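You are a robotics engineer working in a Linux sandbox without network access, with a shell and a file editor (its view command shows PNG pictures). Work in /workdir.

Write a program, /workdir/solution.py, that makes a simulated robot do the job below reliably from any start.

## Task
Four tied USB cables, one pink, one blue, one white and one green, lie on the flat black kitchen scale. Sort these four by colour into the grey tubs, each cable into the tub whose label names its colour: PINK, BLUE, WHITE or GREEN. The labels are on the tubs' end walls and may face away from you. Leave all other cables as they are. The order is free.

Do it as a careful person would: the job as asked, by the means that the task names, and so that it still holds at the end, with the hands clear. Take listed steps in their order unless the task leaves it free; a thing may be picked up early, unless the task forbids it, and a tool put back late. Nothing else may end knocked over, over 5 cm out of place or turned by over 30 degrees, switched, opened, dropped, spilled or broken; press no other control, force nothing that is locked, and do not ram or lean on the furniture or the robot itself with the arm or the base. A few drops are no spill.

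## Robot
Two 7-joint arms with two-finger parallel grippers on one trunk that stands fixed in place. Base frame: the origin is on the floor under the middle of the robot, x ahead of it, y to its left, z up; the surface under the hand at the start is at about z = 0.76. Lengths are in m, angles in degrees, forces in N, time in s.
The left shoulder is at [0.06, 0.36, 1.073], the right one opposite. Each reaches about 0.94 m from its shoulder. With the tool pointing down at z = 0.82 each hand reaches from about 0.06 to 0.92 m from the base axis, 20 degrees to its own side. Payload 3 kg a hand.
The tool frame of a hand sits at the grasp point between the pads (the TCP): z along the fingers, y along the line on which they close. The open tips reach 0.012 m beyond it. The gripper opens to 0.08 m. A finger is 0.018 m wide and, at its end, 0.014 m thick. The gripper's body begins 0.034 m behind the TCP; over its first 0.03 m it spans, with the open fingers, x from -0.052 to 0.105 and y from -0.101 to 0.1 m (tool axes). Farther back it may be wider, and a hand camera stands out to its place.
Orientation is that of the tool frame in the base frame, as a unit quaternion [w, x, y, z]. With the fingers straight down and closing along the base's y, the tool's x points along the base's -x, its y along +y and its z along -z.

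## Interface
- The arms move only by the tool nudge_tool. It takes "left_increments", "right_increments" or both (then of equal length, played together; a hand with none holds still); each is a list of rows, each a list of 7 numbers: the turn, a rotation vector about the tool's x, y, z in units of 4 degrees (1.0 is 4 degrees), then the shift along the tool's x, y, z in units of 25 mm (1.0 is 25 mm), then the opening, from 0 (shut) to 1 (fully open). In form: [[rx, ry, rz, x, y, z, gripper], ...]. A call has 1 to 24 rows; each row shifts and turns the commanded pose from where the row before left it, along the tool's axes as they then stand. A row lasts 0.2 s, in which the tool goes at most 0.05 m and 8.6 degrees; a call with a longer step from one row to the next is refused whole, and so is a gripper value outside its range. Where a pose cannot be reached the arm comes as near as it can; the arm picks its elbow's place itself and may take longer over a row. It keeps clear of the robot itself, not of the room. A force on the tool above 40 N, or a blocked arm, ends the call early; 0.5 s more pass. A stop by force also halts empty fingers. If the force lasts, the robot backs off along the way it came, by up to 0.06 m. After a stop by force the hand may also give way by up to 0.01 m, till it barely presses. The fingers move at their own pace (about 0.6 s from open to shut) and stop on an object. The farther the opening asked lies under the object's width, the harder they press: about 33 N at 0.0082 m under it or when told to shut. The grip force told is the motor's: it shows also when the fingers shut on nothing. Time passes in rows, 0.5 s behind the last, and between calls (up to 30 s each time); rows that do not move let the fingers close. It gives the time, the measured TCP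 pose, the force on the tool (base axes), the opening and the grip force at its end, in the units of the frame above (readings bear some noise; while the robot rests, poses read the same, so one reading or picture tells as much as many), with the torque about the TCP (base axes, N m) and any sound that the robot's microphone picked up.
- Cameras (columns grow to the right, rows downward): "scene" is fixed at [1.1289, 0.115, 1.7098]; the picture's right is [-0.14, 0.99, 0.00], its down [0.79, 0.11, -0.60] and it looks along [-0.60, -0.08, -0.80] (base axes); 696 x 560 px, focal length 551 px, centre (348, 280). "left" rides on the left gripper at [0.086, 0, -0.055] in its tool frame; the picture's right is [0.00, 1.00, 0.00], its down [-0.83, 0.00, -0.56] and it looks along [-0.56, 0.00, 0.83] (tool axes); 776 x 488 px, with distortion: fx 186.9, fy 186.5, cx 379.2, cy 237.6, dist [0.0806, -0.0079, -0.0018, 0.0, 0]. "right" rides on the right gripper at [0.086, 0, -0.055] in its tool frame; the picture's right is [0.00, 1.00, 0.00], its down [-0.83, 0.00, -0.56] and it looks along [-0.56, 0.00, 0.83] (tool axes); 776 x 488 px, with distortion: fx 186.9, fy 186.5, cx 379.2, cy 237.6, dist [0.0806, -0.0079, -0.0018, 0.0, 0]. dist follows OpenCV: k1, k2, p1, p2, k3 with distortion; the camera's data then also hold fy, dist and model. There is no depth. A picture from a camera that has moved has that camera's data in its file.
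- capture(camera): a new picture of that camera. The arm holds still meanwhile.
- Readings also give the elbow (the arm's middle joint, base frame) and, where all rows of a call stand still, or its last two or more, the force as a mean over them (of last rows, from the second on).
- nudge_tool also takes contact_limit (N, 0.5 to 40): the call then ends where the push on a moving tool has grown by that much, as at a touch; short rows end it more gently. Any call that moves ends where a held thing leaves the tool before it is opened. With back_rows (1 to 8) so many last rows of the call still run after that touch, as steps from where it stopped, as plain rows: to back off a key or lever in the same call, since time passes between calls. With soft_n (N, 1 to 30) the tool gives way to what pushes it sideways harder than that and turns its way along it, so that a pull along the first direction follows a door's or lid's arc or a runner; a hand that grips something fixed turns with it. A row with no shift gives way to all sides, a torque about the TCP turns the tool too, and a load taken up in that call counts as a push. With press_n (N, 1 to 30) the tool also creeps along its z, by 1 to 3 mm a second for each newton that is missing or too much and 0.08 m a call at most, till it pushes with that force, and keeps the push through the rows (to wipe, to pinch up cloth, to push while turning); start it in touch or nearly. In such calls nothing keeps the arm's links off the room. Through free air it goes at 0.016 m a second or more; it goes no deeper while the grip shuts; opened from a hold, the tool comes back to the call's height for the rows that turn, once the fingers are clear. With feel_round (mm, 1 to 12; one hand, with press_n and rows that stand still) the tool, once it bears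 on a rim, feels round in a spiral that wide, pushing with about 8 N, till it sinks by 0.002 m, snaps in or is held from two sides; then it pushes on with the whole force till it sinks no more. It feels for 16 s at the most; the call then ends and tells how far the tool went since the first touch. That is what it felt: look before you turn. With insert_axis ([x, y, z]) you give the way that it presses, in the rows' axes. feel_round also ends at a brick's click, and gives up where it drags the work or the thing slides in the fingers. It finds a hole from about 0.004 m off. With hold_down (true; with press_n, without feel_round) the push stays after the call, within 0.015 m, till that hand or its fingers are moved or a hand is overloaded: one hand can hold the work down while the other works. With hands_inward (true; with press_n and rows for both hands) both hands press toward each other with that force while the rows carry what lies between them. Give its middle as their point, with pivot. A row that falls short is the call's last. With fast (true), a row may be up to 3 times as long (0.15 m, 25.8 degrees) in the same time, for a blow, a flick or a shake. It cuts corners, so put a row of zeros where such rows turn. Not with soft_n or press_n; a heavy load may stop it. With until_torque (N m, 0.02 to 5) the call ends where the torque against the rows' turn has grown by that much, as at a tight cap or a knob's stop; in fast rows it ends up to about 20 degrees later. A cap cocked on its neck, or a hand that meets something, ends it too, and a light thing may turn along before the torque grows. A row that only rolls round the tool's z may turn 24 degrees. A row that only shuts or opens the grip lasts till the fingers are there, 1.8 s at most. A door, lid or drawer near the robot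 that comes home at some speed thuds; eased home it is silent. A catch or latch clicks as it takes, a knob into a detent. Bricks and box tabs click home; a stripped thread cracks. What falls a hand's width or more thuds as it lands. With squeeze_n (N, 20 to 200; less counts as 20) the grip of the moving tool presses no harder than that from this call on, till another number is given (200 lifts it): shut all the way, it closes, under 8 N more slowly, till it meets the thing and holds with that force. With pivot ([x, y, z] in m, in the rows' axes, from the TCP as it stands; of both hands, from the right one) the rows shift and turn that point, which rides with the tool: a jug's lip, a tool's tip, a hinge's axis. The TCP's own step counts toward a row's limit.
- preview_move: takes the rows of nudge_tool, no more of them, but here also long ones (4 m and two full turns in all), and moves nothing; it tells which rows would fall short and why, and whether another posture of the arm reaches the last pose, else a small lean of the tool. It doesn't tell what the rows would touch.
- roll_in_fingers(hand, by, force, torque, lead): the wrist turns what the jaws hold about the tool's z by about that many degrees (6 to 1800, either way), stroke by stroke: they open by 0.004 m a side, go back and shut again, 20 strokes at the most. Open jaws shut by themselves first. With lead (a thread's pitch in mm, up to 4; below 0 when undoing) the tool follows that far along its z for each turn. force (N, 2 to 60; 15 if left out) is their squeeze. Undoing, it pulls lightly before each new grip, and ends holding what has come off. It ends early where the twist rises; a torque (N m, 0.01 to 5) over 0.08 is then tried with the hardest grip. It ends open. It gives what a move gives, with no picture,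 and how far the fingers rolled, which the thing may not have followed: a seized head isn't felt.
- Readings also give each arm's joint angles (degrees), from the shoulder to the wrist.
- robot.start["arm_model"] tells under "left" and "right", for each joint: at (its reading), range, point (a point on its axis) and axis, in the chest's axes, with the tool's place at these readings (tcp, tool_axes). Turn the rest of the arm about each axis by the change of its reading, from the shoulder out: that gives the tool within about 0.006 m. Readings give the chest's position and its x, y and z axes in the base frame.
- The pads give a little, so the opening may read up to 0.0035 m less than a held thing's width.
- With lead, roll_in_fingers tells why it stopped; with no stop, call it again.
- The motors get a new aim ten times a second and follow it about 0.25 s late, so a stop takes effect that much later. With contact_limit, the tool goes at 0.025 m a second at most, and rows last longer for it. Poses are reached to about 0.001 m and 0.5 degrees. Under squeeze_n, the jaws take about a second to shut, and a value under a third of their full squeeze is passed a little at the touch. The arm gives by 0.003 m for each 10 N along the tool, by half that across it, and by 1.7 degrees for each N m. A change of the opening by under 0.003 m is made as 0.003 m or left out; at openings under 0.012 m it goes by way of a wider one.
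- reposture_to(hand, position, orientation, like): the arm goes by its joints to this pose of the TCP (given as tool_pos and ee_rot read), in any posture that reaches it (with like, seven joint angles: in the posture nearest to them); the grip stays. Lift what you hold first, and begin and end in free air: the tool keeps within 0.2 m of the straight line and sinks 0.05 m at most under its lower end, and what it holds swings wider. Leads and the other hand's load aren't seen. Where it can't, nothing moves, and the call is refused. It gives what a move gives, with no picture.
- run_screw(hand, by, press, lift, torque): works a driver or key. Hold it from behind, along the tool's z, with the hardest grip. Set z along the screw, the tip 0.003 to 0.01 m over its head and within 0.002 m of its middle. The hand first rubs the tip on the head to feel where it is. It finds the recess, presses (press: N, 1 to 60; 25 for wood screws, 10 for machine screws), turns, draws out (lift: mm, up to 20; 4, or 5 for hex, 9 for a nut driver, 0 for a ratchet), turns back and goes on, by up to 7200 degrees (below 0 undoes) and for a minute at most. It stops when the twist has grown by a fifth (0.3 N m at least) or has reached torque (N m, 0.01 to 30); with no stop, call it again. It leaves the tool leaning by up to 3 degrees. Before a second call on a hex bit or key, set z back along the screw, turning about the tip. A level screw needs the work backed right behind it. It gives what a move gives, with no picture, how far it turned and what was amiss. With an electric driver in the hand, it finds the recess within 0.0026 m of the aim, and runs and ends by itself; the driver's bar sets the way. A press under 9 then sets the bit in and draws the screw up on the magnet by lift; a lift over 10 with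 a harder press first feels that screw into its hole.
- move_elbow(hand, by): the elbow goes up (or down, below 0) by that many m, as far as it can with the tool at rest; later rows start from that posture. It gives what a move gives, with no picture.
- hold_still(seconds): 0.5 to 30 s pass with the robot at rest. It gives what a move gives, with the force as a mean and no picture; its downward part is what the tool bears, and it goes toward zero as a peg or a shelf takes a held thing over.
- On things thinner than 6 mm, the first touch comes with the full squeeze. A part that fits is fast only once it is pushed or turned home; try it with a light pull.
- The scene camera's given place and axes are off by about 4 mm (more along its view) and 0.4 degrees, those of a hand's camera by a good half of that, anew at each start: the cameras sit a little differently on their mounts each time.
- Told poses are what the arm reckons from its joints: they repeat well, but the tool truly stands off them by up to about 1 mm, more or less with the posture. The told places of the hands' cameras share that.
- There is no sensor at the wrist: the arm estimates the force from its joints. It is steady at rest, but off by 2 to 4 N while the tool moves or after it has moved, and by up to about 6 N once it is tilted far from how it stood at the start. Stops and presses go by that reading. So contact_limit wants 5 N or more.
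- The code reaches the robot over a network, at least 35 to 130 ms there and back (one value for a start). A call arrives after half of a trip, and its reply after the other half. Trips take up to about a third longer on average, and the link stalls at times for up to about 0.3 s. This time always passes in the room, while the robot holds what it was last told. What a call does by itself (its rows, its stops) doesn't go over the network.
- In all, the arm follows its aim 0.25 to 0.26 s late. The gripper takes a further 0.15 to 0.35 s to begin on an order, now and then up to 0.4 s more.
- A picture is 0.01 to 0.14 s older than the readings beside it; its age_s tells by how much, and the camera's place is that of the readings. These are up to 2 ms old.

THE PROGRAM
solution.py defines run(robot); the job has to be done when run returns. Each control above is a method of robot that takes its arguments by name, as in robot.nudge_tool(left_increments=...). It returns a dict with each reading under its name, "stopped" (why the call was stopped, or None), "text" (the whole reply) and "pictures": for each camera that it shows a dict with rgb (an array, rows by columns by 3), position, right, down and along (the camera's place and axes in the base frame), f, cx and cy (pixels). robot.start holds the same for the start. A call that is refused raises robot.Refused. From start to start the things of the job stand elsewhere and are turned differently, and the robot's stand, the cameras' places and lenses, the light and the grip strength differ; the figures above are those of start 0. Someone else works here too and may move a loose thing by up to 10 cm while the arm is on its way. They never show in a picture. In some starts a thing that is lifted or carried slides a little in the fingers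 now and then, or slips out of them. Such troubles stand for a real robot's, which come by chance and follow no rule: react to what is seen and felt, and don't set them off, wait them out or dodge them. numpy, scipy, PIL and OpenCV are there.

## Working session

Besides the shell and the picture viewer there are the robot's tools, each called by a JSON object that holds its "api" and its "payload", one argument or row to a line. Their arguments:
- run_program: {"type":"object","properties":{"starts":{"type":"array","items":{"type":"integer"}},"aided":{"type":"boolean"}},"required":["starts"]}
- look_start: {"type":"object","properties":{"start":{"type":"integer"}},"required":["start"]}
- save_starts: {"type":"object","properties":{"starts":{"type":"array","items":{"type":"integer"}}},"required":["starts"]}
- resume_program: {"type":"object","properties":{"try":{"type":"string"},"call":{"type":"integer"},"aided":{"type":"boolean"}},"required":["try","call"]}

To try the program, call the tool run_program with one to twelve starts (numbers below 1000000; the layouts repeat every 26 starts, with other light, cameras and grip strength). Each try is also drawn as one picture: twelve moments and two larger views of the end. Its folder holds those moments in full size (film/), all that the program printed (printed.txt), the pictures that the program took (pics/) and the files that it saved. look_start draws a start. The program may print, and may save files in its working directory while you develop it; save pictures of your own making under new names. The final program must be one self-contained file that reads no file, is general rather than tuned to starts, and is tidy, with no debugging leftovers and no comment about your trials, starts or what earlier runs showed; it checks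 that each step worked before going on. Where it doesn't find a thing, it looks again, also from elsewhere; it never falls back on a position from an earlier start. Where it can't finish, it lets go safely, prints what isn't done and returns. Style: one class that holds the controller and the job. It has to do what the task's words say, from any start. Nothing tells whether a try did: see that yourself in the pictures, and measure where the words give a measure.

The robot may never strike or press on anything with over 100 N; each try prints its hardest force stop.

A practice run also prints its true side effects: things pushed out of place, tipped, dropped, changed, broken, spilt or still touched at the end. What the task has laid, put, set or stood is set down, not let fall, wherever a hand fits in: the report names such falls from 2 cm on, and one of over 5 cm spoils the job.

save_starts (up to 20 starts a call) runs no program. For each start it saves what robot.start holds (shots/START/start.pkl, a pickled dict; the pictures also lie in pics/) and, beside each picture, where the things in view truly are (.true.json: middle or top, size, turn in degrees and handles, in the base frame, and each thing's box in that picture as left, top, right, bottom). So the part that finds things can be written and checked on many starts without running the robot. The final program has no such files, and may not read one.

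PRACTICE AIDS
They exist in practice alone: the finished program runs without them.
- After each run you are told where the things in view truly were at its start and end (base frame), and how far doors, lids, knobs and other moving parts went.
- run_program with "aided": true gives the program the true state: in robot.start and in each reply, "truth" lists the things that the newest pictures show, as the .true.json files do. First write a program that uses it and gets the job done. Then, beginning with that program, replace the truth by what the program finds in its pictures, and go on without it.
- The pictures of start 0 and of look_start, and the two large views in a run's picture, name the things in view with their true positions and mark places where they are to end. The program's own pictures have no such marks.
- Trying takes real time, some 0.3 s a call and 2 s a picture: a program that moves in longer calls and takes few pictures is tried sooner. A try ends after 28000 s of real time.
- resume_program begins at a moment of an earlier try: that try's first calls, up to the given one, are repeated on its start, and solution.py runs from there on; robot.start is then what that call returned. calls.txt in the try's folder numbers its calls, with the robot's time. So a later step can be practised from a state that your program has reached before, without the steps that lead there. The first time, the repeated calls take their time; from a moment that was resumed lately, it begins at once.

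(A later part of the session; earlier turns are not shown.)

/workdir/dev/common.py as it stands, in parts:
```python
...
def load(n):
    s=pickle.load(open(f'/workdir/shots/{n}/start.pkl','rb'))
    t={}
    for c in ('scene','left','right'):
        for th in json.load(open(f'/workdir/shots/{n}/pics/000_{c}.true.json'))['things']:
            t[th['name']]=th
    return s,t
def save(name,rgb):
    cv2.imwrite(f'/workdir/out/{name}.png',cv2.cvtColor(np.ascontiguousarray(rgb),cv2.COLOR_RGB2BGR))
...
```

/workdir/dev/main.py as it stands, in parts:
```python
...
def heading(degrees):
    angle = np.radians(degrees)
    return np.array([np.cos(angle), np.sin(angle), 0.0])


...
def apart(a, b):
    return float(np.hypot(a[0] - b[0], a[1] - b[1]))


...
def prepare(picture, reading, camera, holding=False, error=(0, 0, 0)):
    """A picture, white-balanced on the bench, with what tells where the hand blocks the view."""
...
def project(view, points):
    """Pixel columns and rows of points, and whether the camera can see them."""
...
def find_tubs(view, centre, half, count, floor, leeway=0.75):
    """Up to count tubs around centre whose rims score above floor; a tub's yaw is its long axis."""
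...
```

View /tmp/ends.png

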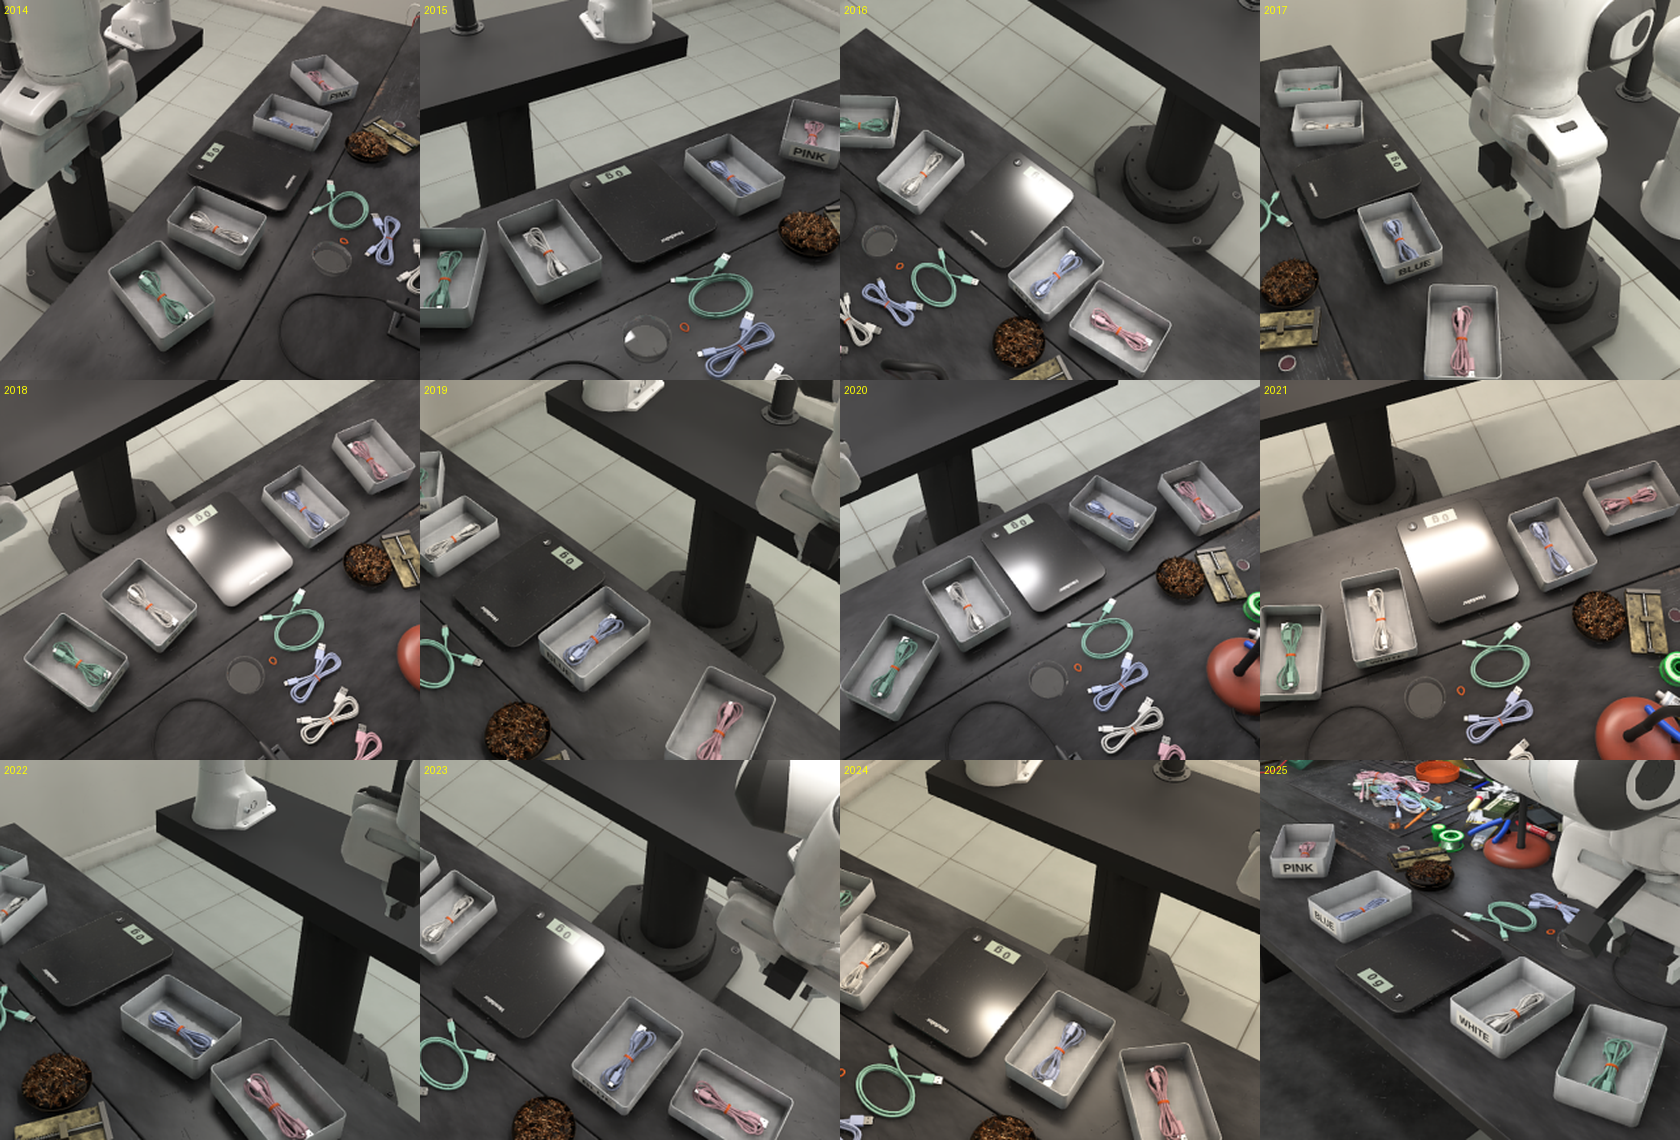

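{"api": "run_program", "payload": {
  "starts": [3024,3028,3030,3031,3032,3038,3040,3041,3016,3017,3018,3019],
  "aided": false
}}

```text
start 3024: the program ran to its end; ended at 148 s after 111 calls; force stops 0; side effects: none; picture: runs/022_start3024/film.png
truly, at the start (base frame, m): pink tied USB cable middle [0.545, 0.001, 0.786], turned -90.0 degrees; tub marked PINK middle [0.644, 0.308, 0.782], turned 46.0 degrees; blue tied USB cable middle [0.6, 0.0, 0.785], turned -90.0 degrees; tub marked BLUE middle [0.66, 0.152, 0.782], turned -91.0 degrees; white tied USB cable middle [0.656, 0.001, 0.785], turned -90.0 degrees; tub marked WHITE middle [0.65, -0.18, 0.782], turned -90.0 degrees; green tied USB cable middle [0.711, 0.0, 0.785], turned -90.0 degrees; tub marked GREEN middle [0.658, -0.347, 0.782], turned 117.0 degrees; kitchen scale tare button middle [0.544, -0.055, 0.779], slid to -0.0 (shut 0.0, open 0.002); kitchen scale middle [0.63, 0.0, 0.769], turned -90.0 degrees; copper wool tip cleaner middle [0.82, 0.193, 0.776], turned -90.0 degrees; green wide USB plug middle [0.791, 0.045, 0.763], turned 114.0 degrees; glass dipping dish middle [0.85, -0.135, 0.77], turned -90.0 degrees; holder jaw middle [0.854, 0.267, 0.776], slid to -0.0 (shut 0.0, open 0.03); circuit board holder middle [0.855, 0.267, 0.769], turned -112.0 degrees; green small USB plug middle [0.787, -0.034, 0.764], turned -122.0 degrees
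truly, at the end (base frame, m): pink tied USB cable middle [0.641, 0.306, 0.771], turned -45.0 degrees; tub marked PINK middle [0.644, 0.308, 0.782], turned 46.0 degrees; blue tied USB cable middle [0.66, 0.148, 0.771], turned 0.0 degrees; tub marked BLUE middle [0.66, 0.152, 0.782], turned -91.0 degrees; white tied USB cable middle [0.648, -0.181, 0.771], turned -3.0 degrees; tub marked WHITE middle [0.65, -0.18, 0.782], turned -90.0 degrees; green tied USB cable middle [0.658, -0.348, 0.771], turned -150.0 degrees; tub marked GREEN middle [0.658, -0.347, 0.782], turned 117.0 degrees
truly, parts that move: kitchen scale tare button slides from 0 (shut) to 2 (open) mm: -0 at the start, -0 to -0 on the way, -0 at the end; holder jaw slides from 0 (shut) to 30 (open) mm: -0 at the start, -0 to -0 on the way, -0 at the end
Done: each of the four cables lies in its tub.

start 3028: the program ran to its end; ended at 156 s after 120 calls; force stops 0; side effects: none; picture: runs/022_start3028/film.png
truly, at the start (base frame, m): pink tied USB cable middle [0.495, -0.049, 0.786], turned -90.0 degrees; tub marked PINK middle [0.601, 0.338, 0.782], turned 52.0 degrees; blue tied USB cable middle [0.55, -0.05, 0.785], turned -90.0 degrees; tub marked BLUE middle [0.6, 0.13, 0.782], turned -90.0 degrees; white tied USB cable middle [0.606, -0.049, 0.785], turned -90.0 degrees; tub marked WHITE middle [0.6, -0.23, 0.782], turned -90.0 degrees; green tied USB cable middle [0.67, -0.072, 0.785], turned 83.0 degrees; tub marked GREEN middle [0.589, -0.397, 0.782], turned -111.0 degrees; copper wool tip cleaner middle [0.77, 0.143, 0.776], turned -90.0 degrees; holder jaw middle [0.804, 0.218, 0.776], slid to -0.0 (shut 0.0, open 0.03); circuit board holder middle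 [0.805, 0.217, 0.769], turned -112.0 degrees; rosin dish middle [0.811, 0.273, 0.763], turned -90.0 degrees; lamp shade middle [0.975, 0.239, 0.984], turned to -0.0 degrees (shut -25.0, open 35.0); green wide USB plug middle [0.741, -0.005, 0.763], turned 114.0 degrees; paste pot lid middle [0.901, 0.266, 0.784], turned -90.0 degrees; green solder spool middle [0.893, 0.21, 0.775], turned -110.0 degrees
truly, at the end (base frame, m): pink tied USB cable middle [0.597, 0.336, 0.771], turned -39.0 degrees; tub marked PINK middle [0.601, 0.338, 0.782], turned 52.0 degrees; blue tied USB cable middle [0.595, 0.129, 0.771], turned 0.0 degrees; tub marked BLUE middle [0.6, 0.13, 0.782], turned -90.0 degrees; white tied USB cable middle [0.601, -0.231, 0.771], turned -4.0 degrees; tub marked WHITE middle [0.6, -0.23, 0.782], turned -90.0 degrees; green tied USB cable middle [0.592, -0.395, 0.771], turned 161.0 degrees; tub marked GREEN middle [0.589, -0.397, 0.782], turned -111.0 degrees; kitchen scale tare button middle [0.494, -0.105, 0.779], slid to -0.0 (shut 0.0, open 0.002); rosin dish middle [0.811, 0.273, 0.763], turned -90.0 degrees
truly, parts that move: holder jaw slides from 0 (shut) to 30 (open) mm: -0 at the start, -0 to -0 on the way, -0 at the end; lamp shade turns from -25 (shut) to 35 (open) degrees: -0 at the start, -0 to -0 on the way, -0 at the end; kitchen scale tare button slides from 0 (shut) to 2 (open) mm: -0 at the start, -0 to -0 on the way, -0 at the end
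Done: each of the four cables lies in its tub.

start 3030: the program ran to its end; ended at 158 s after 122 calls; force stops 0; side effects: none; picture: runs/022_start3030/film.png
truly, at the start (base frame, m): pink tied USB cable middle [0.595, -0.049, 0.786], turned -90.0 degrees; tub marked PINK middle [0.735, 0.262, 0.782], turned -172.0 degrees; blue tied USB cable middle [0.65, -0.05, 0.785], turned -90.0 degrees; tub marked BLUE middle [0.683, 0.107, 0.782], turned 84.0 degrees; white tied USB cable middle [0.703, -0.025, 0.785], turned 91.0 degrees; tub marked WHITE middle [0.74, -0.233, 0.782], turned -85.0 degrees; green tied USB cable middle [0.761, -0.05, 0.785], turned -90.0 degrees; tub marked GREEN middle [0.739, -0.419, 0.782], turned -141.0 degrees; kitchen scale tare button middle [0.594, -0.105, 0.779], slid to -0.0 (shut 0.0, open 0.002); kitchen scale middle [0.68, -0.05, 0.769], turned -90.0 degrees; copper wool tip cleaner middle [0.87, 0.143, 0.776], turned -90.0 degrees
truly, at the end (base frame, m): pink tied USB cable middle [0.764, 0.311, 0.771], turned -84.0 degrees; tub marked PINK middle [0.767, 0.308, 0.782], turned -172.0 degrees; blue tied USB cable middle [0.68, 0.105, 0.771], turned -5.0 degrees; tub marked BLUE middle [0.683, 0.107, 0.782], turned 84.0 degrees; white tied USB cable middle [0.738, -0.234, 0.771], turned 4.0 degrees; tub marked WHITE middle [0.74, -0.233, 0.782], turned -85.0 degrees; green tied USB cable middle [0.739, -0.422, 0.771], turned -49.0 degrees; tub marked GREEN middle [0.739, -0.419, 0.782], turned -141.0 degrees; kitchen scale tare button middle [0.594, -0.105, 0.779], slid to -0.0 (shut 0.0, open 0.002)
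truly, parts that move: kitchen scale tare button slides from 0 (shut) to 2 (open) mm: -0 at the start, -0 to -0 on the way, -0 at the end; holder jaw slides from 0 (shut) to 30 (open) mm: -0 at the start, -0 to -0 on the way, -0 at the end; lamp shade turns from -25 (shut) to 35 (open) degrees: -0 at the start, -0 to -0 on the way, -0 at the end; soldering station switch turns from -12 (shut) to 12 (open) degrees: -12 at the start, -12 to -12 on the way, -12 at the end; soldering heat dial turns from 0 (shut) to 270 (open) degrees: 0 at the start, 0 to 0 on the way, 0 at the end
Done: each of the four cables lies in its tub.

start 3031: the program ran to its end; ended at 145 s after 116 calls; force stops 0; side effects: none; picture: runs/022_start3031/film.png
truly, at the start (base frame, m): pink tied USB cable middle [0.495, 0.001, 0.786], turned -90.0 degrees; tub marked PINK middle [0.574, 0.413, 0.782], turned 150.0 degrees; blue tied USB cable middle [0.55, 0.0, 0.785], turned -90.0 degrees; tub marked BLUE middle [0.574, 0.193, 0.782], turned 176.0 degrees; white tied USB cable middle [0.606, 0.001, 0.785], turned -90.0 degrees; tub marked WHITE middle [0.574, -0.187, 0.782], turned -112.0 degrees; green tied USB cable middle [0.661, 0.0, 0.785], turned -90.0 degrees; tub marked GREEN middle [0.567, -0.354, 0.782], turned 69.0 degrees; kitchen scale middle [0.58, 0.0, 0.769], turned -90.0 degrees; kitchen scale tare button middle [0.494, -0.055, 0.779], slid to -0.0 (shut 0.0, open 0.002); copper wool tip cleaner middle [0.77, 0.193, 0.776], turned -90.0 degrees; green wide USB plug middle [0.741, 0.045, 0.763], turned 114.0 degrees; holder jaw middle [0.804, 0.267, 0.776], slid to -0.0 (shut 0.0, open 0.03); green small USB plug middle [0.737, -0.034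, 0.764], turned -122.0 degrees; circuit board holder middle [0.805, 0.267, 0.769], turned -112.0 degrees; green untied USB cable middle [0.789, 0.0, 0.764]
truly, at the end (base frame, m): pink tied USB cable middle [0.572, 0.415, 0.771], turned -120.0 degrees; tub marked PINK middle [0.574, 0.413, 0.782], turned 150.0 degrees; blue tied USB cable middle [0.571, 0.194, 0.771], turned -94.0 degrees; tub marked BLUE middle [0.574, 0.193, 0.782], turned 176.0 degrees; white tied USB cable middle [0.573, -0.189, 0.771], turned -24.0 degrees; tub marked WHITE middle [0.574, -0.187, 0.782], turned -112.0 degrees; green tied USB cable middle [0.566, -0.356, 0.771], turned -20.0 degrees; tub marked GREEN middle [0.567, -0.354, 0.782], turned 69.0 degrees; rosin dish middle [0.812, 0.323, 0.763], turned -90.0 degrees; holder jaw middle [0.804, 0.267, 0.776], slid to -0.0 (shut 0.0, open 0.03); circuit board holder middle [0.805, 0.267, 0.769], turned -112.0 degrees; copper wool tip cleaner middle [0.77, 0.193, 0.776], turned -90.0 degrees
truly, parts that move: kitchen scale tare button slides from 0 (shut) to 2 (open) mm: -0 at the start, -0 to -0 on the way, -0 at the end; holder jaw slides from 0 (shut) to 30 (open) mm: -0 at the start, -0 to -0 on the way, -0 at the end
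Done: each of the four cables lies in its tub.

start 3032: the program ran to its end; ended at 153 s after 120 calls; force stops 0; side effects: none; picture: runs/022_start3032/film.png
truly, at the start (base frame, m): pink tied USB cable middle [0.495, 0.001, 0.786], turned -90.0 degrees; tub marked PINK middle [0.588, 0.383, 0.782], turned -100.0 degrees; blue tied USB cable middle [0.55, 0.0, 0.785], turned -90.0 degrees; tub marked BLUE middle [0.6, 0.18, 0.782], turned -90.0 degrees; white tied USB cable middle [0.606, 0.001, 0.785], turned -90.0 degrees; tub marked WHITE middle [0.595, -0.199, 0.782], turned 103.0 degrees; green tied USB cable middle [0.661, 0.0, 0.785], turned -90.0 degrees; tub marked GREEN middle [0.611, -0.36, 0.782], turned 110.0 degrees; copper wool tip cleaner middle [0.77, 0.193, 0.776], turned -90.0 degrees; holder jaw middle [0.804, 0.267, 0.776], slid to -0.0 (shut 0.0, open 0.03); circuit board holder middle [0.805, 0.267, 0.769], turned -112.0 degrees; kitchen scale tare button middle [0.494, -0.055, 0.779], slid to -0.0 (shut 0.0, open 0.002); rosin dish middle [0.812, 0.323, 0.763], turned -90.0 degrees; kitchen scale middle [0.58, 0.0, 0.769], turned -90.0 degrees; glass dipping dish middle [0.8, -0.135, 0.77], turned -90.0 degrees; green wide USB plug middle [0.741, 0.045, 0.763], turned 114.0 degrees
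truly, at the end (base frame, m): pink tied USB cable middle [0.585, 0.381, 0.771], turned -11.0 degrees; tub marked PINK middle [0.588, 0.383, 0.782], turned -100.0 degrees; blue tied USB cable middle [0.6, 0.183, 0.771], turned -180.0 degrees; tub marked BLUE middle [0.6, 0.18, 0.782], turned -90.0 degrees; white tied USB cable middle [0.595, -0.197, 0.771], turned -170.0 degrees; tub marked WHITE middle [0.595, -0.199, 0.782], turned 103.0 degrees; green tied USB cable middle [0.634, -0.41, 0.771], turned -157.0 degrees; tub marked GREEN middle [0.633, -0.411, 0.782], turned 110.0 degrees; rosin dish middle [0.812, 0.323, 0.763], turned -90.0 degrees; holder jaw middle [0.804, 0.267, 0.776], slid to -0.0 (shut 0.0, open 0.03); circuit board holder middle [0.805, 0.267, 0.769], turned -112.0 degrees; copper wool tip cleaner middle [0.77, 0.193, 0.776], turned -90.0 degrees
truly, parts that move: holder jaw slides from 0 (shut) to 30 (open) mm: -0 at the start, -0 to -0 on the way, -0 at the end; kitchen scale tare button slides from 0 (shut) to 2 (open) mm: -0 at the start, -0 to -0 on the way, -0 at the end; soldering station switch turns from -12 (shut) to 12 (open) degrees: -12 at the start, -12 to -12 on the way, -12 at the end
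Done: each of the four cables lies in its tub.

start 3038: the program ran to its end; ended at 149 s after 118 calls; force stops 0; side effects: none; picture: runs/022_start3038/film.png
truly, at the start (base frame, m): pink tied USB cable middle [0.545, -0.03, 0.787], turned -87.0 degrees; tub marked PINK middle [0.642, 0.345, 0.782], turned -50.0 degrees; blue tied USB cable middle [0.6, 0.0, 0.785], turned -90.0 degrees; tub marked BLUE middle [0.65, 0.18, 0.782], turned -90.0 degrees; white tied USB cable middle [0.656, 0.001, 0.785], turned -90.0 degrees; tub marked WHITE middle [0.692, -0.183, 0.782], turned -83.0 degrees; green tied USB cable middle [0.711, 0.0, 0.785], turned -90.0 degrees; tub marked GREEN middle [0.634, -0.322, 0.782], turned 100.0 degrees; copper wool tip cleaner middle [0.82, 0.193, 0.776], turned -90.0 degrees; kitchen scale middle [0.63, 0.0, 0.769], turned -90.0 degrees; holder jaw middle [0.854, 0.267, 0.776], slid to -0.0 (shut 0.0, open 0.03); circuit board holder middle [0.855, 0.267, 0.769], turned -112.0 degrees; green wide USB plug middle [0.791, 0.045, 0.763], turned 114.0 degrees; kitchen scale tare button middle [0.544, -0.055, 0.779], slid to -0.0 (shut 0.0, open 0.002); rosin dish middle [0.862, 0.323, 0.763], turned -90.0 degrees; green small USB plug middle [0.787, -0.034, 0.764], turned -122.0 degrees
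truly, at the end (base frame, m): pink tied USB cable middle [0.642, 0.348, 0.771], turned -140.0 degrees; tub marked PINK middle [0.642, 0.345, 0.782], turned -50.0 degrees; blue tied USB cable middle [0.652, 0.181, 0.771], turned -180.0 degrees; tub marked BLUE middle [0.65, 0.18, 0.782], turned -90.0 degrees; white tied USB cable middle [0.691, -0.182, 0.771], turned -177.0 degrees; tub marked WHITE middle [0.692, -0.183, 0.782], turned -83.0 degrees; green tied USB cable middle [0.632, -0.321, 0.771], turned -168.0 degrees; tub marked GREEN middle [0.634, -0.322, 0.782], turned 100.0 degrees
truly, parts that move: holder jaw slides from 0 (shut) to 30 (open) mm: -0 at the start, -0 to -0 on the way, -0 at the end; kitchen scale tare button slides from 0 (shut) to 2 (open) mm: -0 at the start, -0 to -0 on the way, -0 at the end
Done: each of the four cables lies in its tub.

start 3040: the program ran to its end; ended at 158 s after 121 calls; force stops 0; side effects: none; picture: runs/022_start3040/film.png
truly, at the start (base frame, m): pink tied USB cable middle [0.545, 0.001, 0.786], turned -90.0 degrees; tub marked PINK middle [0.679, 0.405, 0.782], turned -123.0 degrees; blue tied USB cable middle [0.6, 0.0, 0.785], turned -90.0 degrees; tub marked BLUE middle [0.662, 0.204, 0.782], turned -9.0 degrees; white tied USB cable middle [0.656, 0.001, 0.785], turned -90.0 degrees; tub marked WHITE middle [0.626, -0.179, 0.782], turned -116.0 degrees; green tied USB cable middle [0.711, 0.0, 0.785], turned -90.0 degrees; tub marked GREEN middle [0.639, -0.36, 0.782], turned 70.0 degrees; kitchen scale tare button middle [0.544, -0.055, 0.779], slid to -0.0 (shut 0.0, open 0.002); kitchen scale middle [0.63, 0.0, 0.769], turned -90.0 degrees; copper wool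 tip cleaner middle [0.82, 0.193, 0.776], turned -90.0 degrees; green small USB plug middle [0.787, -0.034, 0.764], turned -122.0 degrees; glass dipping dish middle [0.85, -0.135, 0.77], turned -90.0 degrees; holder jaw middle [0.854, 0.267, 0.776], slid to -0.0 (shut 0.0, open 0.03); circuit board holder middle [0.855, 0.267, 0.769], turned -112.0 degrees; rosin dish middle [0.862, 0.323, 0.763], turned -90.0 degrees
truly, at the end (base frame, m): pink tied USB cable middle [0.676, 0.404, 0.771], turned -33.0 degrees; tub marked PINK middle [0.679, 0.405, 0.782], turned -123.0 degrees; blue tied USB cable middle [0.659, 0.205, 0.771], turned -99.0 degrees; tub marked BLUE middle [0.662, 0.204, 0.782], turned -9.0 degrees; white tied USB cable middle [0.625, -0.182, 0.771], turned -27.0 degrees; tub marked WHITE middle [0.626, -0.179, 0.782], turned -116.0 degrees; green tied USB cable middle [0.638, -0.362, 0.771], turned -18.0 degrees; tub marked GREEN middle [0.639, -0.36, 0.782], turned 70.0 degrees
truly, parts that move: kitchen scale tare button slides from 0 (shut) to 2 (open) mm: -0 at the start, -0 to -0 on the way, -0 at the end; holder jaw slides from 0 (shut) to 30 (open) mm: -0 at the start, -0 to -0 on the way, -0 at the end; soldering station switch turns from -12 (shut) to 12 (open) degrees: -12 at the start, -12 to -12 on the way, -12 at the end
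Done: each of the four cables lies in its tub.

start 3041: the program ran to its end; ended at 158 s after 120 calls; force stops 0; side effects: none; picture: runs/022_start3041/film.png
truly, at the start (base frame, m): pink tied USB cable middle [0.487, -0.019, 0.786], turned -86.0 degrees; tub marked PINK middle [0.604, 0.42, 0.782], turned 65.0 degrees; blue tied USB cable middle [0.55, 0.0, 0.785], turned -90.0 degrees; tub marked BLUE middle [0.583, 0.183, 0.782], turned -65.0 degrees; white tied USB cable middle [0.606, 0.001, 0.785], turned -90.0 degrees; tub marked WHITE middle [0.63, -0.161, 0.782], turned -90.0 degrees; green tied USB cable middle [0.661, 0.0, 0.785], turned -90.0 degrees; tub marked GREEN middle [0.628, -0.327, 0.782], turned -62.0 degrees; kitchen scale middle [0.58, 0.0, 0.769], turned -90.0 degrees; kitchen scale tare button middle [0.494, -0.055, 0.779], slid to -0.0 (shut 0.0, open 0.002); copper wool tip cleaner middle [0.77, 0.193, 0.776], turned -90.0 degrees; green wide USB plug middle [0.741, 0.045, 0.763], turned 114.0 degrees; holder jaw middle [0.804, 0.267, 0.776], slid to -0.0 (shut 0.0, open 0.03); glass dipping dish middle [0.8, -0.135, 0.77], turned -90.0 degrees; circuit board holder middle [0.805, 0.267, 0.769], turned -112.0 degrees; green small USB plug middle [0.737, -0.034, 0.764], turned -122.0 degrees
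truly, at the end (base frame, m): pink tied USB cable middle [0.601, 0.419, 0.771], turned -26.0 degrees; tub marked PINK middle [0.604, 0.42, 0.782], turned 65.0 degrees; blue tied USB cable middle [0.582, 0.186, 0.771], turned -153.0 degrees; tub marked BLUE middle [0.583, 0.183, 0.782], turned -65.0 degrees; white tied USB cable middle [0.63, -0.162, 0.771], turned -1.0 degrees; tub marked WHITE middle [0.63, -0.161, 0.782], turned -90.0 degrees; green tied USB cable middle [0.626, -0.325, 0.771], turned -150.0 degrees; tub marked GREEN middle [0.628, -0.327, 0.782], turned -62.0 degrees; rosin dish middle [0.812, 0.323, 0.763], turned -90.0 degrees; holder jaw middle [0.804, 0.267, 0.776], slid to -0.0 (shut 0.0, open 0.03); circuit board holder middle [0.805, 0.267, 0.769], turned -112.0 degrees; copper wool tip cleaner middle [0.77, 0.193, 0.776], turned -90.0 degrees
truly, parts that move: kitchen scale tare button slides from 0 (shut) to 2 (open) mm: -0 at the start, -0 to -0 on the way, -0 at the end; holder jaw slides from 0 (shut) to 30 (open) mm: -0 at the start, -0 to -0 on the way, -0 at the end; straight tweezers leaf turns from 0 (shut) to 3 (open) degrees: -0 at the start, -0 to -0 on the way, -0 at the end
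Done: each of the four cables lies in its tub.

start 3016: the program ran to its end; ended at 158 s after 120 calls; force stops 0; side effects: none; picture: runs/022_start3016/film.png
truly, at the start (base frame, m): pink tied USB cable middle [0.545, 0.001, 0.786], turned -90.0 degrees; tub marked PINK middle [0.652, 0.415, 0.782], turned 59.0 degrees; blue tied USB cable middle [0.6, 0.0, 0.785], turned -90.0 degrees; tub marked BLUE middle [0.65, 0.234, 0.782], turned 176.0 degrees; white tied USB cable middle [0.656, 0.001, 0.785], turned -90.0 degrees; tub marked WHITE middle [0.665, -0.202, 0.782], turned -106.0 degrees; green tied USB cable middle [0.711, 0.0, 0.785], turned -90.0 degrees; tub marked GREEN middle [0.617, -0.366, 0.782], turned 5.0 degrees; kitchen scale tare button middle [0.544, -0.055, 0.779], slid to -0.0 (shut 0.0, open 0.002); kitchen scale middle [0.63, 0.0, 0.769], turned -90.0 degrees; copper wool tip cleaner middle [0.82, 0.193, 0.776], turned -90.0 degrees; holder jaw middle [0.854, 0.267, 0.776], slid to -0.0 (shut 0.0, open 0.03); circuit board holder middle [0.855, 0.267, 0.769], turned -112.0 degrees; rosin dish middle [0.862, 0.323, 0.763], turned -90.0 degrees; green wide USB plug middle [0.791, 0.045, 0.763], turned 114.0 degrees
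truly, at the end (base frame, m): pink tied USB cable middle [0.648, 0.414, 0.771], turned -32.0 degrees; tub marked PINK middle [0.652, 0.415, 0.782], turned 59.0 degrees; blue tied USB cable middle [0.647, 0.236, 0.771], turned -93.0 degrees; tub marked BLUE middle [0.65, 0.234, 0.782], turned 176.0 degrees; white tied USB cable middle [0.664, -0.202, 0.771], turned -19.0 degrees; tub marked WHITE middle [0.665, -0.202, 0.782], turned -106.0 degrees; green tied USB cable middle [0.615, -0.367, 0.771], turned -83.0 degrees; tub marked GREEN middle [0.617, -0.366, 0.782], turned 5.0 degrees
truly, parts that move: kitchen scale tare button slides from 0 (shut) to 2 (open) mm: -0 at the start, -0 to -0 on the way, -0 at the end; holder jaw slides from 0 (shut) to 30 (open) mm: -0 at the start, -0 to -0 on the way, -0 at the end
Done: each of the four cables lies in its tub.

start 3017: the program ran to its end; ended at 306 s after 205 calls; force stops 0; side effects: hank blue on the floor; picture: runs/022_start3017/film.png
truly, at the start (base frame, m): pink tied USB cable middle [0.545, 0.001, 0.786], turned -90.0 degrees; tub marked PINK middle [0.625, 0.365, 0.782], turned 14.0 degrees; blue tied USB cable middle [0.6, 0.0, 0.785], turned -90.0 degrees; tub marked BLUE middle [0.657, 0.181, 0.782], turned 8.0 degrees; white tied USB cable middle [0.656, 0.001, 0.785], turned -90.0 degrees; tub marked WHITE middle [0.65, -0.18, 0.782], turned -90.0 degrees; green tied USB cable middle [0.715, -0.011, 0.785], turned -82.0 degrees; tub marked GREEN middle [0.689, -0.352, 0.782], turned 115.0 degrees; kitchen scale tare button middle [0.544, -0.055, 0.779], slid to -0.0 (shut 0.0, open 0.002); kitchen scale middle [0.63, 0.0, 0.769], turned -90.0 degrees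; copper wool tip cleaner middle [0.82, 0.193, 0.776], turned -90.0 degrees; holder jaw middle [0.854, 0.267, 0.776], slid to -0.0 (shut 0.0, open 0.03); circuit board holder middle [0.855, 0.267, 0.769], turned -112.0 degrees
truly, at the end (base frame, m): pink tied USB cable middle [0.623, 0.366, 0.771], turned -76.0 degrees; tub marked PINK middle [0.625, 0.365, 0.782], turned 14.0 degrees; blue tied USB cable middle [0.365, -0.33, 0.007], turned 77.0 degrees; tub marked BLUE middle [0.657, 0.181, 0.782], turned 8.0 degrees; white tied USB cable middle [0.648, -0.183, 0.771], turned 0.0 degrees; tub marked WHITE middle [0.65, -0.18, 0.782], turned -90.0 degrees; green tied USB cable middle [0.688, -0.352, 0.771], turned -153.0 degrees; tub marked GREEN middle [0.689, -0.352, 0.782], turned 115.0 degrees
truly, parts that move: kitchen scale tare button slides from 0 (shut) to 2 (open) mm: -0 at the start, -0 to -0 on the way, -0 at the end; holder jaw slides from 0 (shut) to 30 (open) mm: -0 at the start, -0 to -0 on the way, -0 at the end; soldering station switch turns from -12 (shut) to 12 (open) degrees: -12 at the start, -12 to -12 on the way, -12 at the end; soldering heat dial turns from 0 (shut) to 270 (open) degrees: 0 at the start, 0 to 0 on the way, 0 at the end
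Not done: the blue cable is not seen lying in its tub.

start 3018: the program ran to its end; ended at 146 s after 113 calls; force stops 0; side effects: none; picture: runs/022_start3018/film.png
truly, at the start (base frame, m): pink tied USB cable middle [0.545, 0.001, 0.786], turned -90.0 degrees; tub marked PINK middle [0.678, 0.369, 0.782], turned 55.0 degrees; blue tied USB cable middle [0.6, 0.0, 0.785], turned -90.0 degrees; tub marked BLUE middle [0.65, 0.18, 0.782], turned -90.0 degrees; white tied USB cable middle [0.656, 0.001, 0.785], turned -90.0 degrees; tub marked WHITE middle [0.65, -0.18, 0.782], turned -90.0 degrees; green tied USB cable middle [0.711, 0.0, 0.785], turned -90.0 degrees; tub marked GREEN middle [0.636, -0.342, 0.782], turned -104.0 degrees; kitchen scale tare button middle [0.544, -0.055, 0.779], slid to -0.0 (shut 0.0, open 0.002); kitchen scale middle [0.63, 0.0, 0.769], turned -90.0 degrees; green small USB plug middle [0.787, -0.034, 0.764], turned -122.0 degrees; glass dipping dish middle [0.85, -0.135, 0.77], turned -90.0 degrees; loose orange rubber ring middle [0.857, -0.076, 0.761]; copper wool tip cleaner middle [0.82, 0.193, 0.776], turned -90.0 degrees; green wide USB plug middle [0.791, 0.045, 0.763], turned 114.0 degrees; green untied USB cable middle [0.839, 0.0, 0.764]
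truly, at the end (base frame, m): pink tied USB cable middle [0.674, 0.369, 0.771], turned -36.0 degrees; tub marked PINK middle [0.678, 0.369, 0.782], turned 55.0 degrees; blue tied USB cable middle [0.652, 0.182, 0.771], turned -179.0 degrees; tub marked BLUE middle [0.65, 0.18, 0.782], turned -90.0 degrees; white tied USB cable middle [0.65, -0.178, 0.771], turned 179.0 degrees; tub marked WHITE middle [0.65, -0.18, 0.782], turned -90.0 degrees; green tied USB cable middle [0.635, -0.342, 0.771], turned -12.0 degrees; tub marked GREEN middle [0.636, -0.342, 0.782], turned -104.0 degrees
truly, parts that move: kitchen scale tare button slides from 0 (shut) to 2 (open) mm: -0 at the start, -0 to -0 on the way, -0 at the end; holder jaw slides from 0 (shut) to 30 (open) mm: -0 at the start, -0 to -0 on the way, -0 at the end
Done: each of the four cables lies in its tub.

start 3019: the program ran to its end; ended at 153 s after 117 calls; force stops 0; side effects: none; picture: runs/022_start3019/film.png
truly, at the start (base frame, m): pink tied USB cable middle [0.545, -0.049, 0.786], turned -90.0 degrees; tub marked PINK middle [0.642, 0.305, 0.782], turned -72.0 degrees; blue tied USB cable middle [0.6, -0.05, 0.785], turned -90.0 degrees; tub marked BLUE middle [0.654, 0.152, 0.782], turned 97.0 degrees; white tied USB cable middle [0.656, -0.049, 0.785], turned -90.0 degrees; tub marked WHITE middle [0.682, -0.24, 0.782], turned -80.0 degrees; green tied USB cable middle [0.711, -0.049, 0.785], turned -90.0 degrees; tub marked GREEN middle [0.65, -0.38, 0.782], turned -90.0 degrees; kitchen scale tare button middle [0.544, -0.105, 0.779], slid to -0.0 (shut 0.0, open 0.002); kitchen scale middle [0.63, -0.05, 0.769], turned -90.0 degrees; copper wool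 tip cleaner middle [0.82, 0.143, 0.776], turned -90.0 degrees; holder jaw middle [0.854, 0.218, 0.776], slid to -0.0 (shut 0.0, open 0.03); circuit board holder middle [0.855, 0.217, 0.769], turned -112.0 degrees; green wide USB plug middle [0.791, -0.005, 0.763], turned 114.0 degrees; rosin dish middle [0.861, 0.273, 0.763], turned -90.0 degrees
truly, at the end (base frame, m): pink tied USB cable middle [0.641, 0.309, 0.771], turned -162.0 degrees; tub marked PINK middle [0.642, 0.305, 0.782], turned -72.0 degrees; blue tied USB cable middle [0.655, 0.155, 0.771], turned -173.0 degrees; tub marked BLUE middle [0.654, 0.152, 0.782], turned 97.0 degrees; white tied USB cable middle [0.679, -0.238, 0.771], turned -175.0 degrees; tub marked WHITE middle [0.682, -0.24, 0.782], turned -80.0 degrees; green tied USB cable middle [0.648, -0.38, 0.771], turned 2.0 degrees; tub marked GREEN middle [0.65, -0.38, 0.782], turned -90.0 degrees; kitchen scale tare button middle [0.544, -0.105, 0.779], slid to -0.0 (shut 0.0, open 0.002)
truly, parts that move: kitchen scale tare button slides from 0 (shut) to 2 (open) mm: -0 at the start, -0 to -0 on the way, -0 at the end; holder jaw slides from 0 (shut) to 30 (open) mm: -0 at the start, -0 to -0 on the way, -0 at the end
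Done: each of the four cables lies in its tub.
```

View /workdir/runs/022_start3017/film.png

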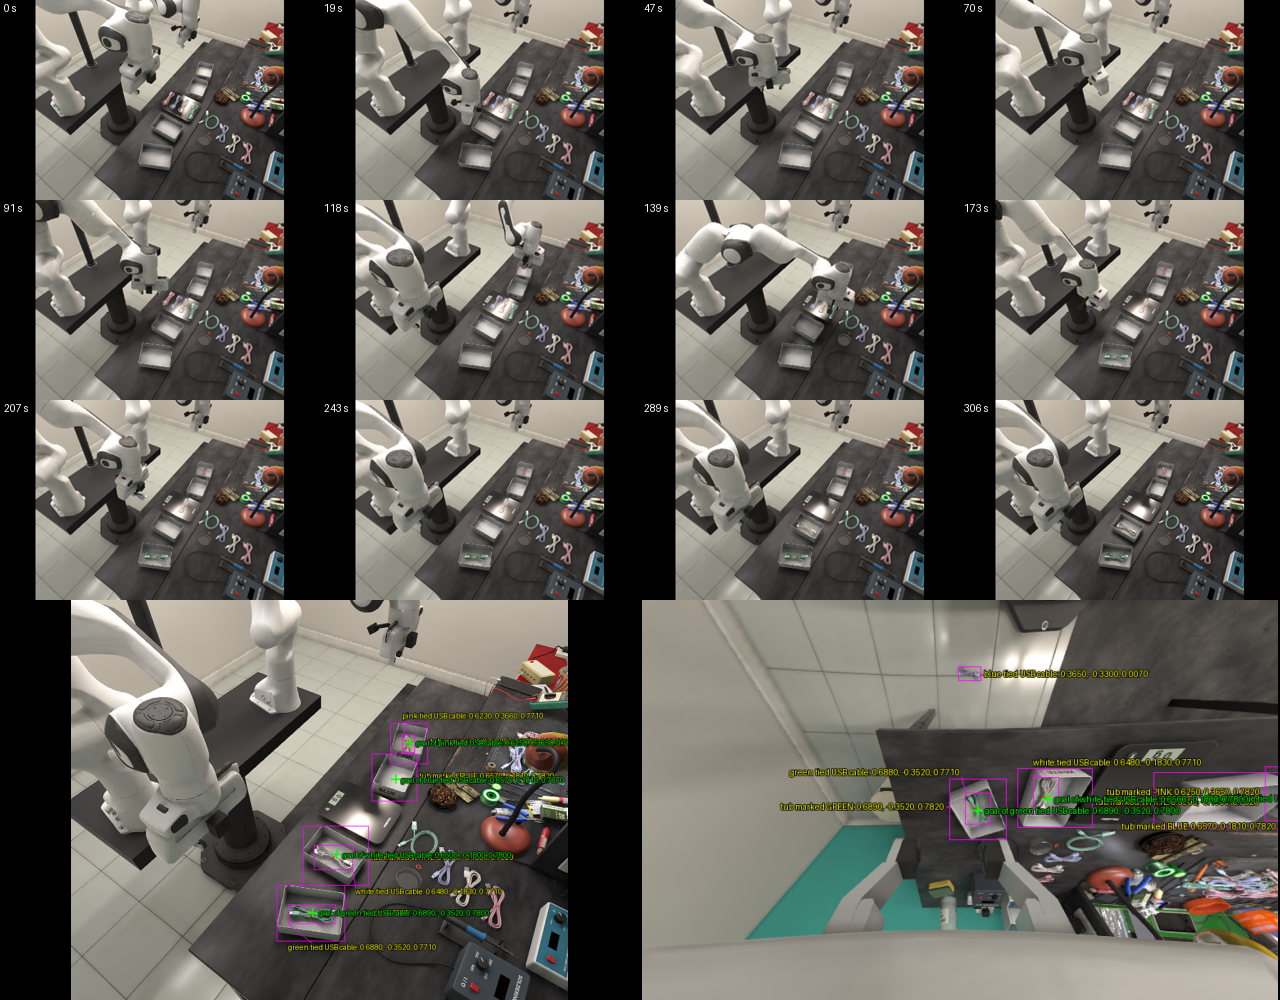

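```bash
cd /workdir/runs/022_start3017; awk '{printf "%s:%s%s ", $1,$2,($4=="capture"?"C":($4=="hold_still"?"H":""))}' calls.txt | cut -c1-1400; echo; python3 - <<'E'
import glob,json,numpy as np
for f in sorted(glob.glob('pics/*.json'))[:46]:
    j=json.load(open(f))
    print(f[5:-5],np.round(j['position'],3),end=' | ')
print(); print(list(j))
E
```

```text
1:6.6 2:12.0 3:13.1 4:13.2C 5:19.2 6:21.9 7:22.0C 8:24.7 9:24.8C 10:27.8 11:27.9C 12:32.2 13:32.2C 14:36.9 15:36.9C 16:40.4 17:40.5C 18:43.2 19:43.2C 20:47.4 21:47.5C 22:49.0 23:49.1C 24:51.8 25:51.8C 26:54.6 27:54.7C 28:58.9 29:58.9C 30:63.5 31:63.5C 32:67.0 33:67.1C 34:69.9 35:69.9C 36:74.1 37:74.1C 38:78.7 39:78.8C 40:82.3 41:82.3C 42:85.0 43:85.1C 44:89.3 45:89.3C 46:91.0 47:91.0C 48:93.7 49:93.8C 50:96.5 51:96.6C 52:100.8 53:100.8C 54:103.2 55:107.2 56:107.2C 57:109.4 58:109.4C 59:110.6 60:112.8 61:114.0 62:115.0 63:117.5 64:118.7 65:118.7C 66:119.8 67:119.8C 68:120.9 69:124.8 70:125.5 71:126.7 72:127.7 73:128.8 74:128.8C 75:130.1 76:130.1C 77:131.7 78:134.4 79:137.8 80:137.8C 81:139.0 82:139.0C 83:139.9 84:142.1 85:143.5 86:144.5 87:146.8 88:149.5 89:149.5C 90:150.6 91:150.6C 92:151.7 93:155.3 94:156.1 95:157.2 96:158.2 97:159.7 98:159.7C 99:160.8 100:160.8C 101:163.9 102:164.0C 103:165.1 104:165.2C 105:166.0 106:168.3 107:169.5 108:170.4 109:172.4 110:173.1 111:173.2C 112:176.6 113:176.7C 114:179.5 115:179.6C 116:183.6 117:183.6C 118:188.2 119:188.3C 120:191.7 121:191.8C 122:194.6 123:194.7C 124:198.8 125:198.8C 126:203.4 127:203.5C 128:206.8 129:206.8C 130:209.7 131:209.8C 132:213.8 133:213.8C 134:218.4 135:218.4C 136:221.8 137:221.9C 138:224.8 139:224.8C 140:226.5 141:226.5C 142:228.7 143:230.2 144:230.2C 145:233.5 146:233.6C 147:236.4 148:236.5C 149:240.7 150:240.8C 1

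000_left [0.413 0.266 1.079] | 000_right [ 0.468 -0.234  1.155] | 000_scene [ 0.891 -0.626  1.608] | 006_right [ 0.807 -0.292  0.904] | 010_right [ 0.434 -0.058  0.904] | 013_right [ 0.373 -0.193  1.02 ] | 015_right [ 0.412 -0.25   1.02 ] | 018_right [ 0.37  -0.116  1.02 ] | 020_right [ 0.433 -0.327  0.905] | 023_right [ 0.372 -0.193  1.02 ] | 025_right [ 0.412 -0.249  1.02 ] | 028_right [ 0.368 -0.116  1.019] | 030_right [ 0.434 -0.083  0.899] | 032_right [ 0.372 -0.194  1.02 ] | 035_right [ 0.412 -0.248  1.02 ] | 037_right [ 0.368 -0.116  1.019] | 040_right [ 0.433 -0.302  0.9  ] | 042_right [ 0.373 -0.193  1.02 ] | 045_right [ 0.412 -0.249  1.019] | 047_right [ 0.368 -0.117  1.02 ] | 050_right [ 0.432 -0.367  0.935] | 052_right [ 0.374 -0.193  1.02 ] | 055_right [ 0.413 -0.249  1.019] | 057_right [ 0.368 -0.116  1.02 ] | 060_right [ 0.432 -0.019  0.935] | 062_right [ 0.372 -0.193  1.018] | 065_right [ 0.412 -0.25   1.02 ] | 067_right [ 0.368 -0.116  1.021] | 071_left [0.548 0.046 0.945] | 074_left [0.55  0.085 0.89 ] | 082_left [0.602 0.449 0.904] | 084_left [0.604 0.449 0.904] | 092_left [0.614 0.409 0.945] | 094_left [0.604 0.451 0.89 ] | 099_right [ 0.713 -0.057  0.945] | 102_right [ 0.729 -0.098  0.889] | 110_right [ 0.612 -0.391  0.903] | 112_right [ 0.61  -0.389  0.903] | 120_right [ 0.648 -0.373  0.945] | 122_right [ 0.612 -0.394  0.889] | 125_right [ 0.6   -0.046  0.946] | 127_right [ 0.603 -0.088  0.888] | 135_right [ 0.432 -0.278  0.903] | 137_right [ 0.373 -0.194  1.02 ] | 139_right [ 0.411 -0.249  1.02 ] | 142_right [ 0.368 -0.118  1.02 ] | 
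['position', 'right', 'down', 'along', 'f', 'cx', 'cy', 'fy', 'dist', 'model', 'age_s']
```

```bash
cd /workdir/dev; cat > load.py <<'E'
import glob,json,numpy as np,cv2,pickle
from PIL import Image
from scipy.spatial.transform import Rotation
import main as m
def picture(f):
    j=json.load(open(f[:-4]+'.json'))
    pic={k:(np.array(v) if isinstance(v,list) else v) for k,v in j.items()}
    pic['rgb']=np.array(Image.open(f).convert('RGB')); return pic
def view(f,opening=.08,holding=False):
    pic=picture(f); cam=f[:-4].split('_')[-1]
    if cam=='scene': return m.prepare(pic,None,cam)
    C=np.column_stack([[0,1,0],[-.83,0,-.56],[-.56,0,.83]]); C=C/np.linalg.norm(C,axis=0)
    R=Rotation.from_matrix(np.column_stack([pic['right'],pic['down'],pic['along']])@C.T)
    x,y,z,w=R.as_quat()
    r={cam+'_ee_rot':[w,x,y,z],cam+'_tool_pos':pic['position']-R.apply([.086,0,-.055]),cam+'_opening':opening}
    return m.prepare(pic,r,cam,holding)
def draw(v,tubs):
    im=np.uint8(v['rgb'].clip(0,255)).copy()
    for t in tubs:
        c=np.array([t.place+a*m.TUB_LENGTH/2*m.heading(t.yaw)+b*m.TUB_WIDTH/2*m.heading(t.yaw+90) for a,b in((1,1),(1,-1),(-1,-1),(-1,1))])
        u,w,_=m.project(v,c); cv2.polylines(im,[np.int32(np.c_[u,w])],True,(255,0,0),1)
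        cv2.putText(im,'%.2f'%t.score,(int(u.mean())-14,int(w.mean())),0,.4,(255,255,0),1)
    return im
E
python3 - <<'E'
from load import *
d='/workdir/runs/022_start3017/pics/'
ims=[]
for n in ('000_left','000_right'):
    v=view(d+n+'.png'); ts=m.find_tubs(v,m.WORK_MIDDLE,m.WORK_HALF,8,.5,leeway=0)
    print(n,[(t.place[:2].round(3).tolist(),round(t.yaw),round(float(t.score),2),round(m.apart(t.eye,t.place),2)) for t in ts]); ims.append(draw(v,ts))
fs=sorted(glob.glob(d+'*right.png'))
for f in fs:
    n=int(f[-13:-10])
    if n<135 or n>200: continue
    v=view(f,.019,True); ts=m.find_tubs(v,np.array([.43,-.19,.805]),(.12,.12),4,.6)
    print(n,v['position'].round(3).tolist(),[(t.place[:2].round(3).tolist(),round(t.yaw),round(float(t.score),2)) for t in ts])
Image.fromarray(np.hstack(ims)).save('/tmp/z.png')
E
```

```text
000_left [([0.652, 0.184], 97, 0.76, 0.25), ([0.622, 0.366], 104, 0.74, 0.23), ([0.646, -0.176], 0, 0.64, 0.5), ([0.42, 0.16], 90, 0.53, 0.11)]
000_right [([0.648, -0.182], 0, 0.94, 0.19), ([0.686, -0.352], 25, 0.95, 0.25), ([0.654, 0.18], 98, 0.79, 0.45), ([0.432, -0.194], 90, 0.67, 0.05), ([0.622, 0.364], 105, 0.57, 0.62), ([0.432, -0.248], 90, 0.56, 0.04), ([0.432, -0.304], 91, 0.55, 0.08), ([0.6, -0.018], 88, 0.54, 0.25)]
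135 [0.432, -0.278, 0.903] []
137 [0.373, -0.194, 1.02] []
139 [0.411, -0.249, 1.02] []
142 [0.368, -0.118, 1.02] []
144 [0.432, -0.279, 0.904] []
146 [0.373, -0.192, 1.019] []
149 [0.412, -0.25, 1.019] []
151 [0.368, -0.118, 1.021] []
153 [0.431, -0.278, 0.905] []
156 [0.373, -0.194, 1.02] []
158 [0.411, -0.248, 1.02] []
160 [0.368, -0.117, 1.021] []
163 [0.431, -0.279, 0.904] []
165 [0.372, -0.194, 1.019] []
167 [0.412, -0.249, 1.019] []
169 [0.375, -0.231, 1.018] []
173 [0.431, -0.238, 0.95] []
175 [0.374, -0.193, 1.02] []
177 [0.412, -0.248, 1.019] []
179 [0.368, -0.116, 1.018] []
183 [0.416, -0.423, 1.104] []
187 [0.654, -0.046, 0.944] []
189 [0.659, -0.088, 0.89] []
197 [0.735, -0.181, 0.903] []
199 [0.738, -0.183, 0.903] []
```

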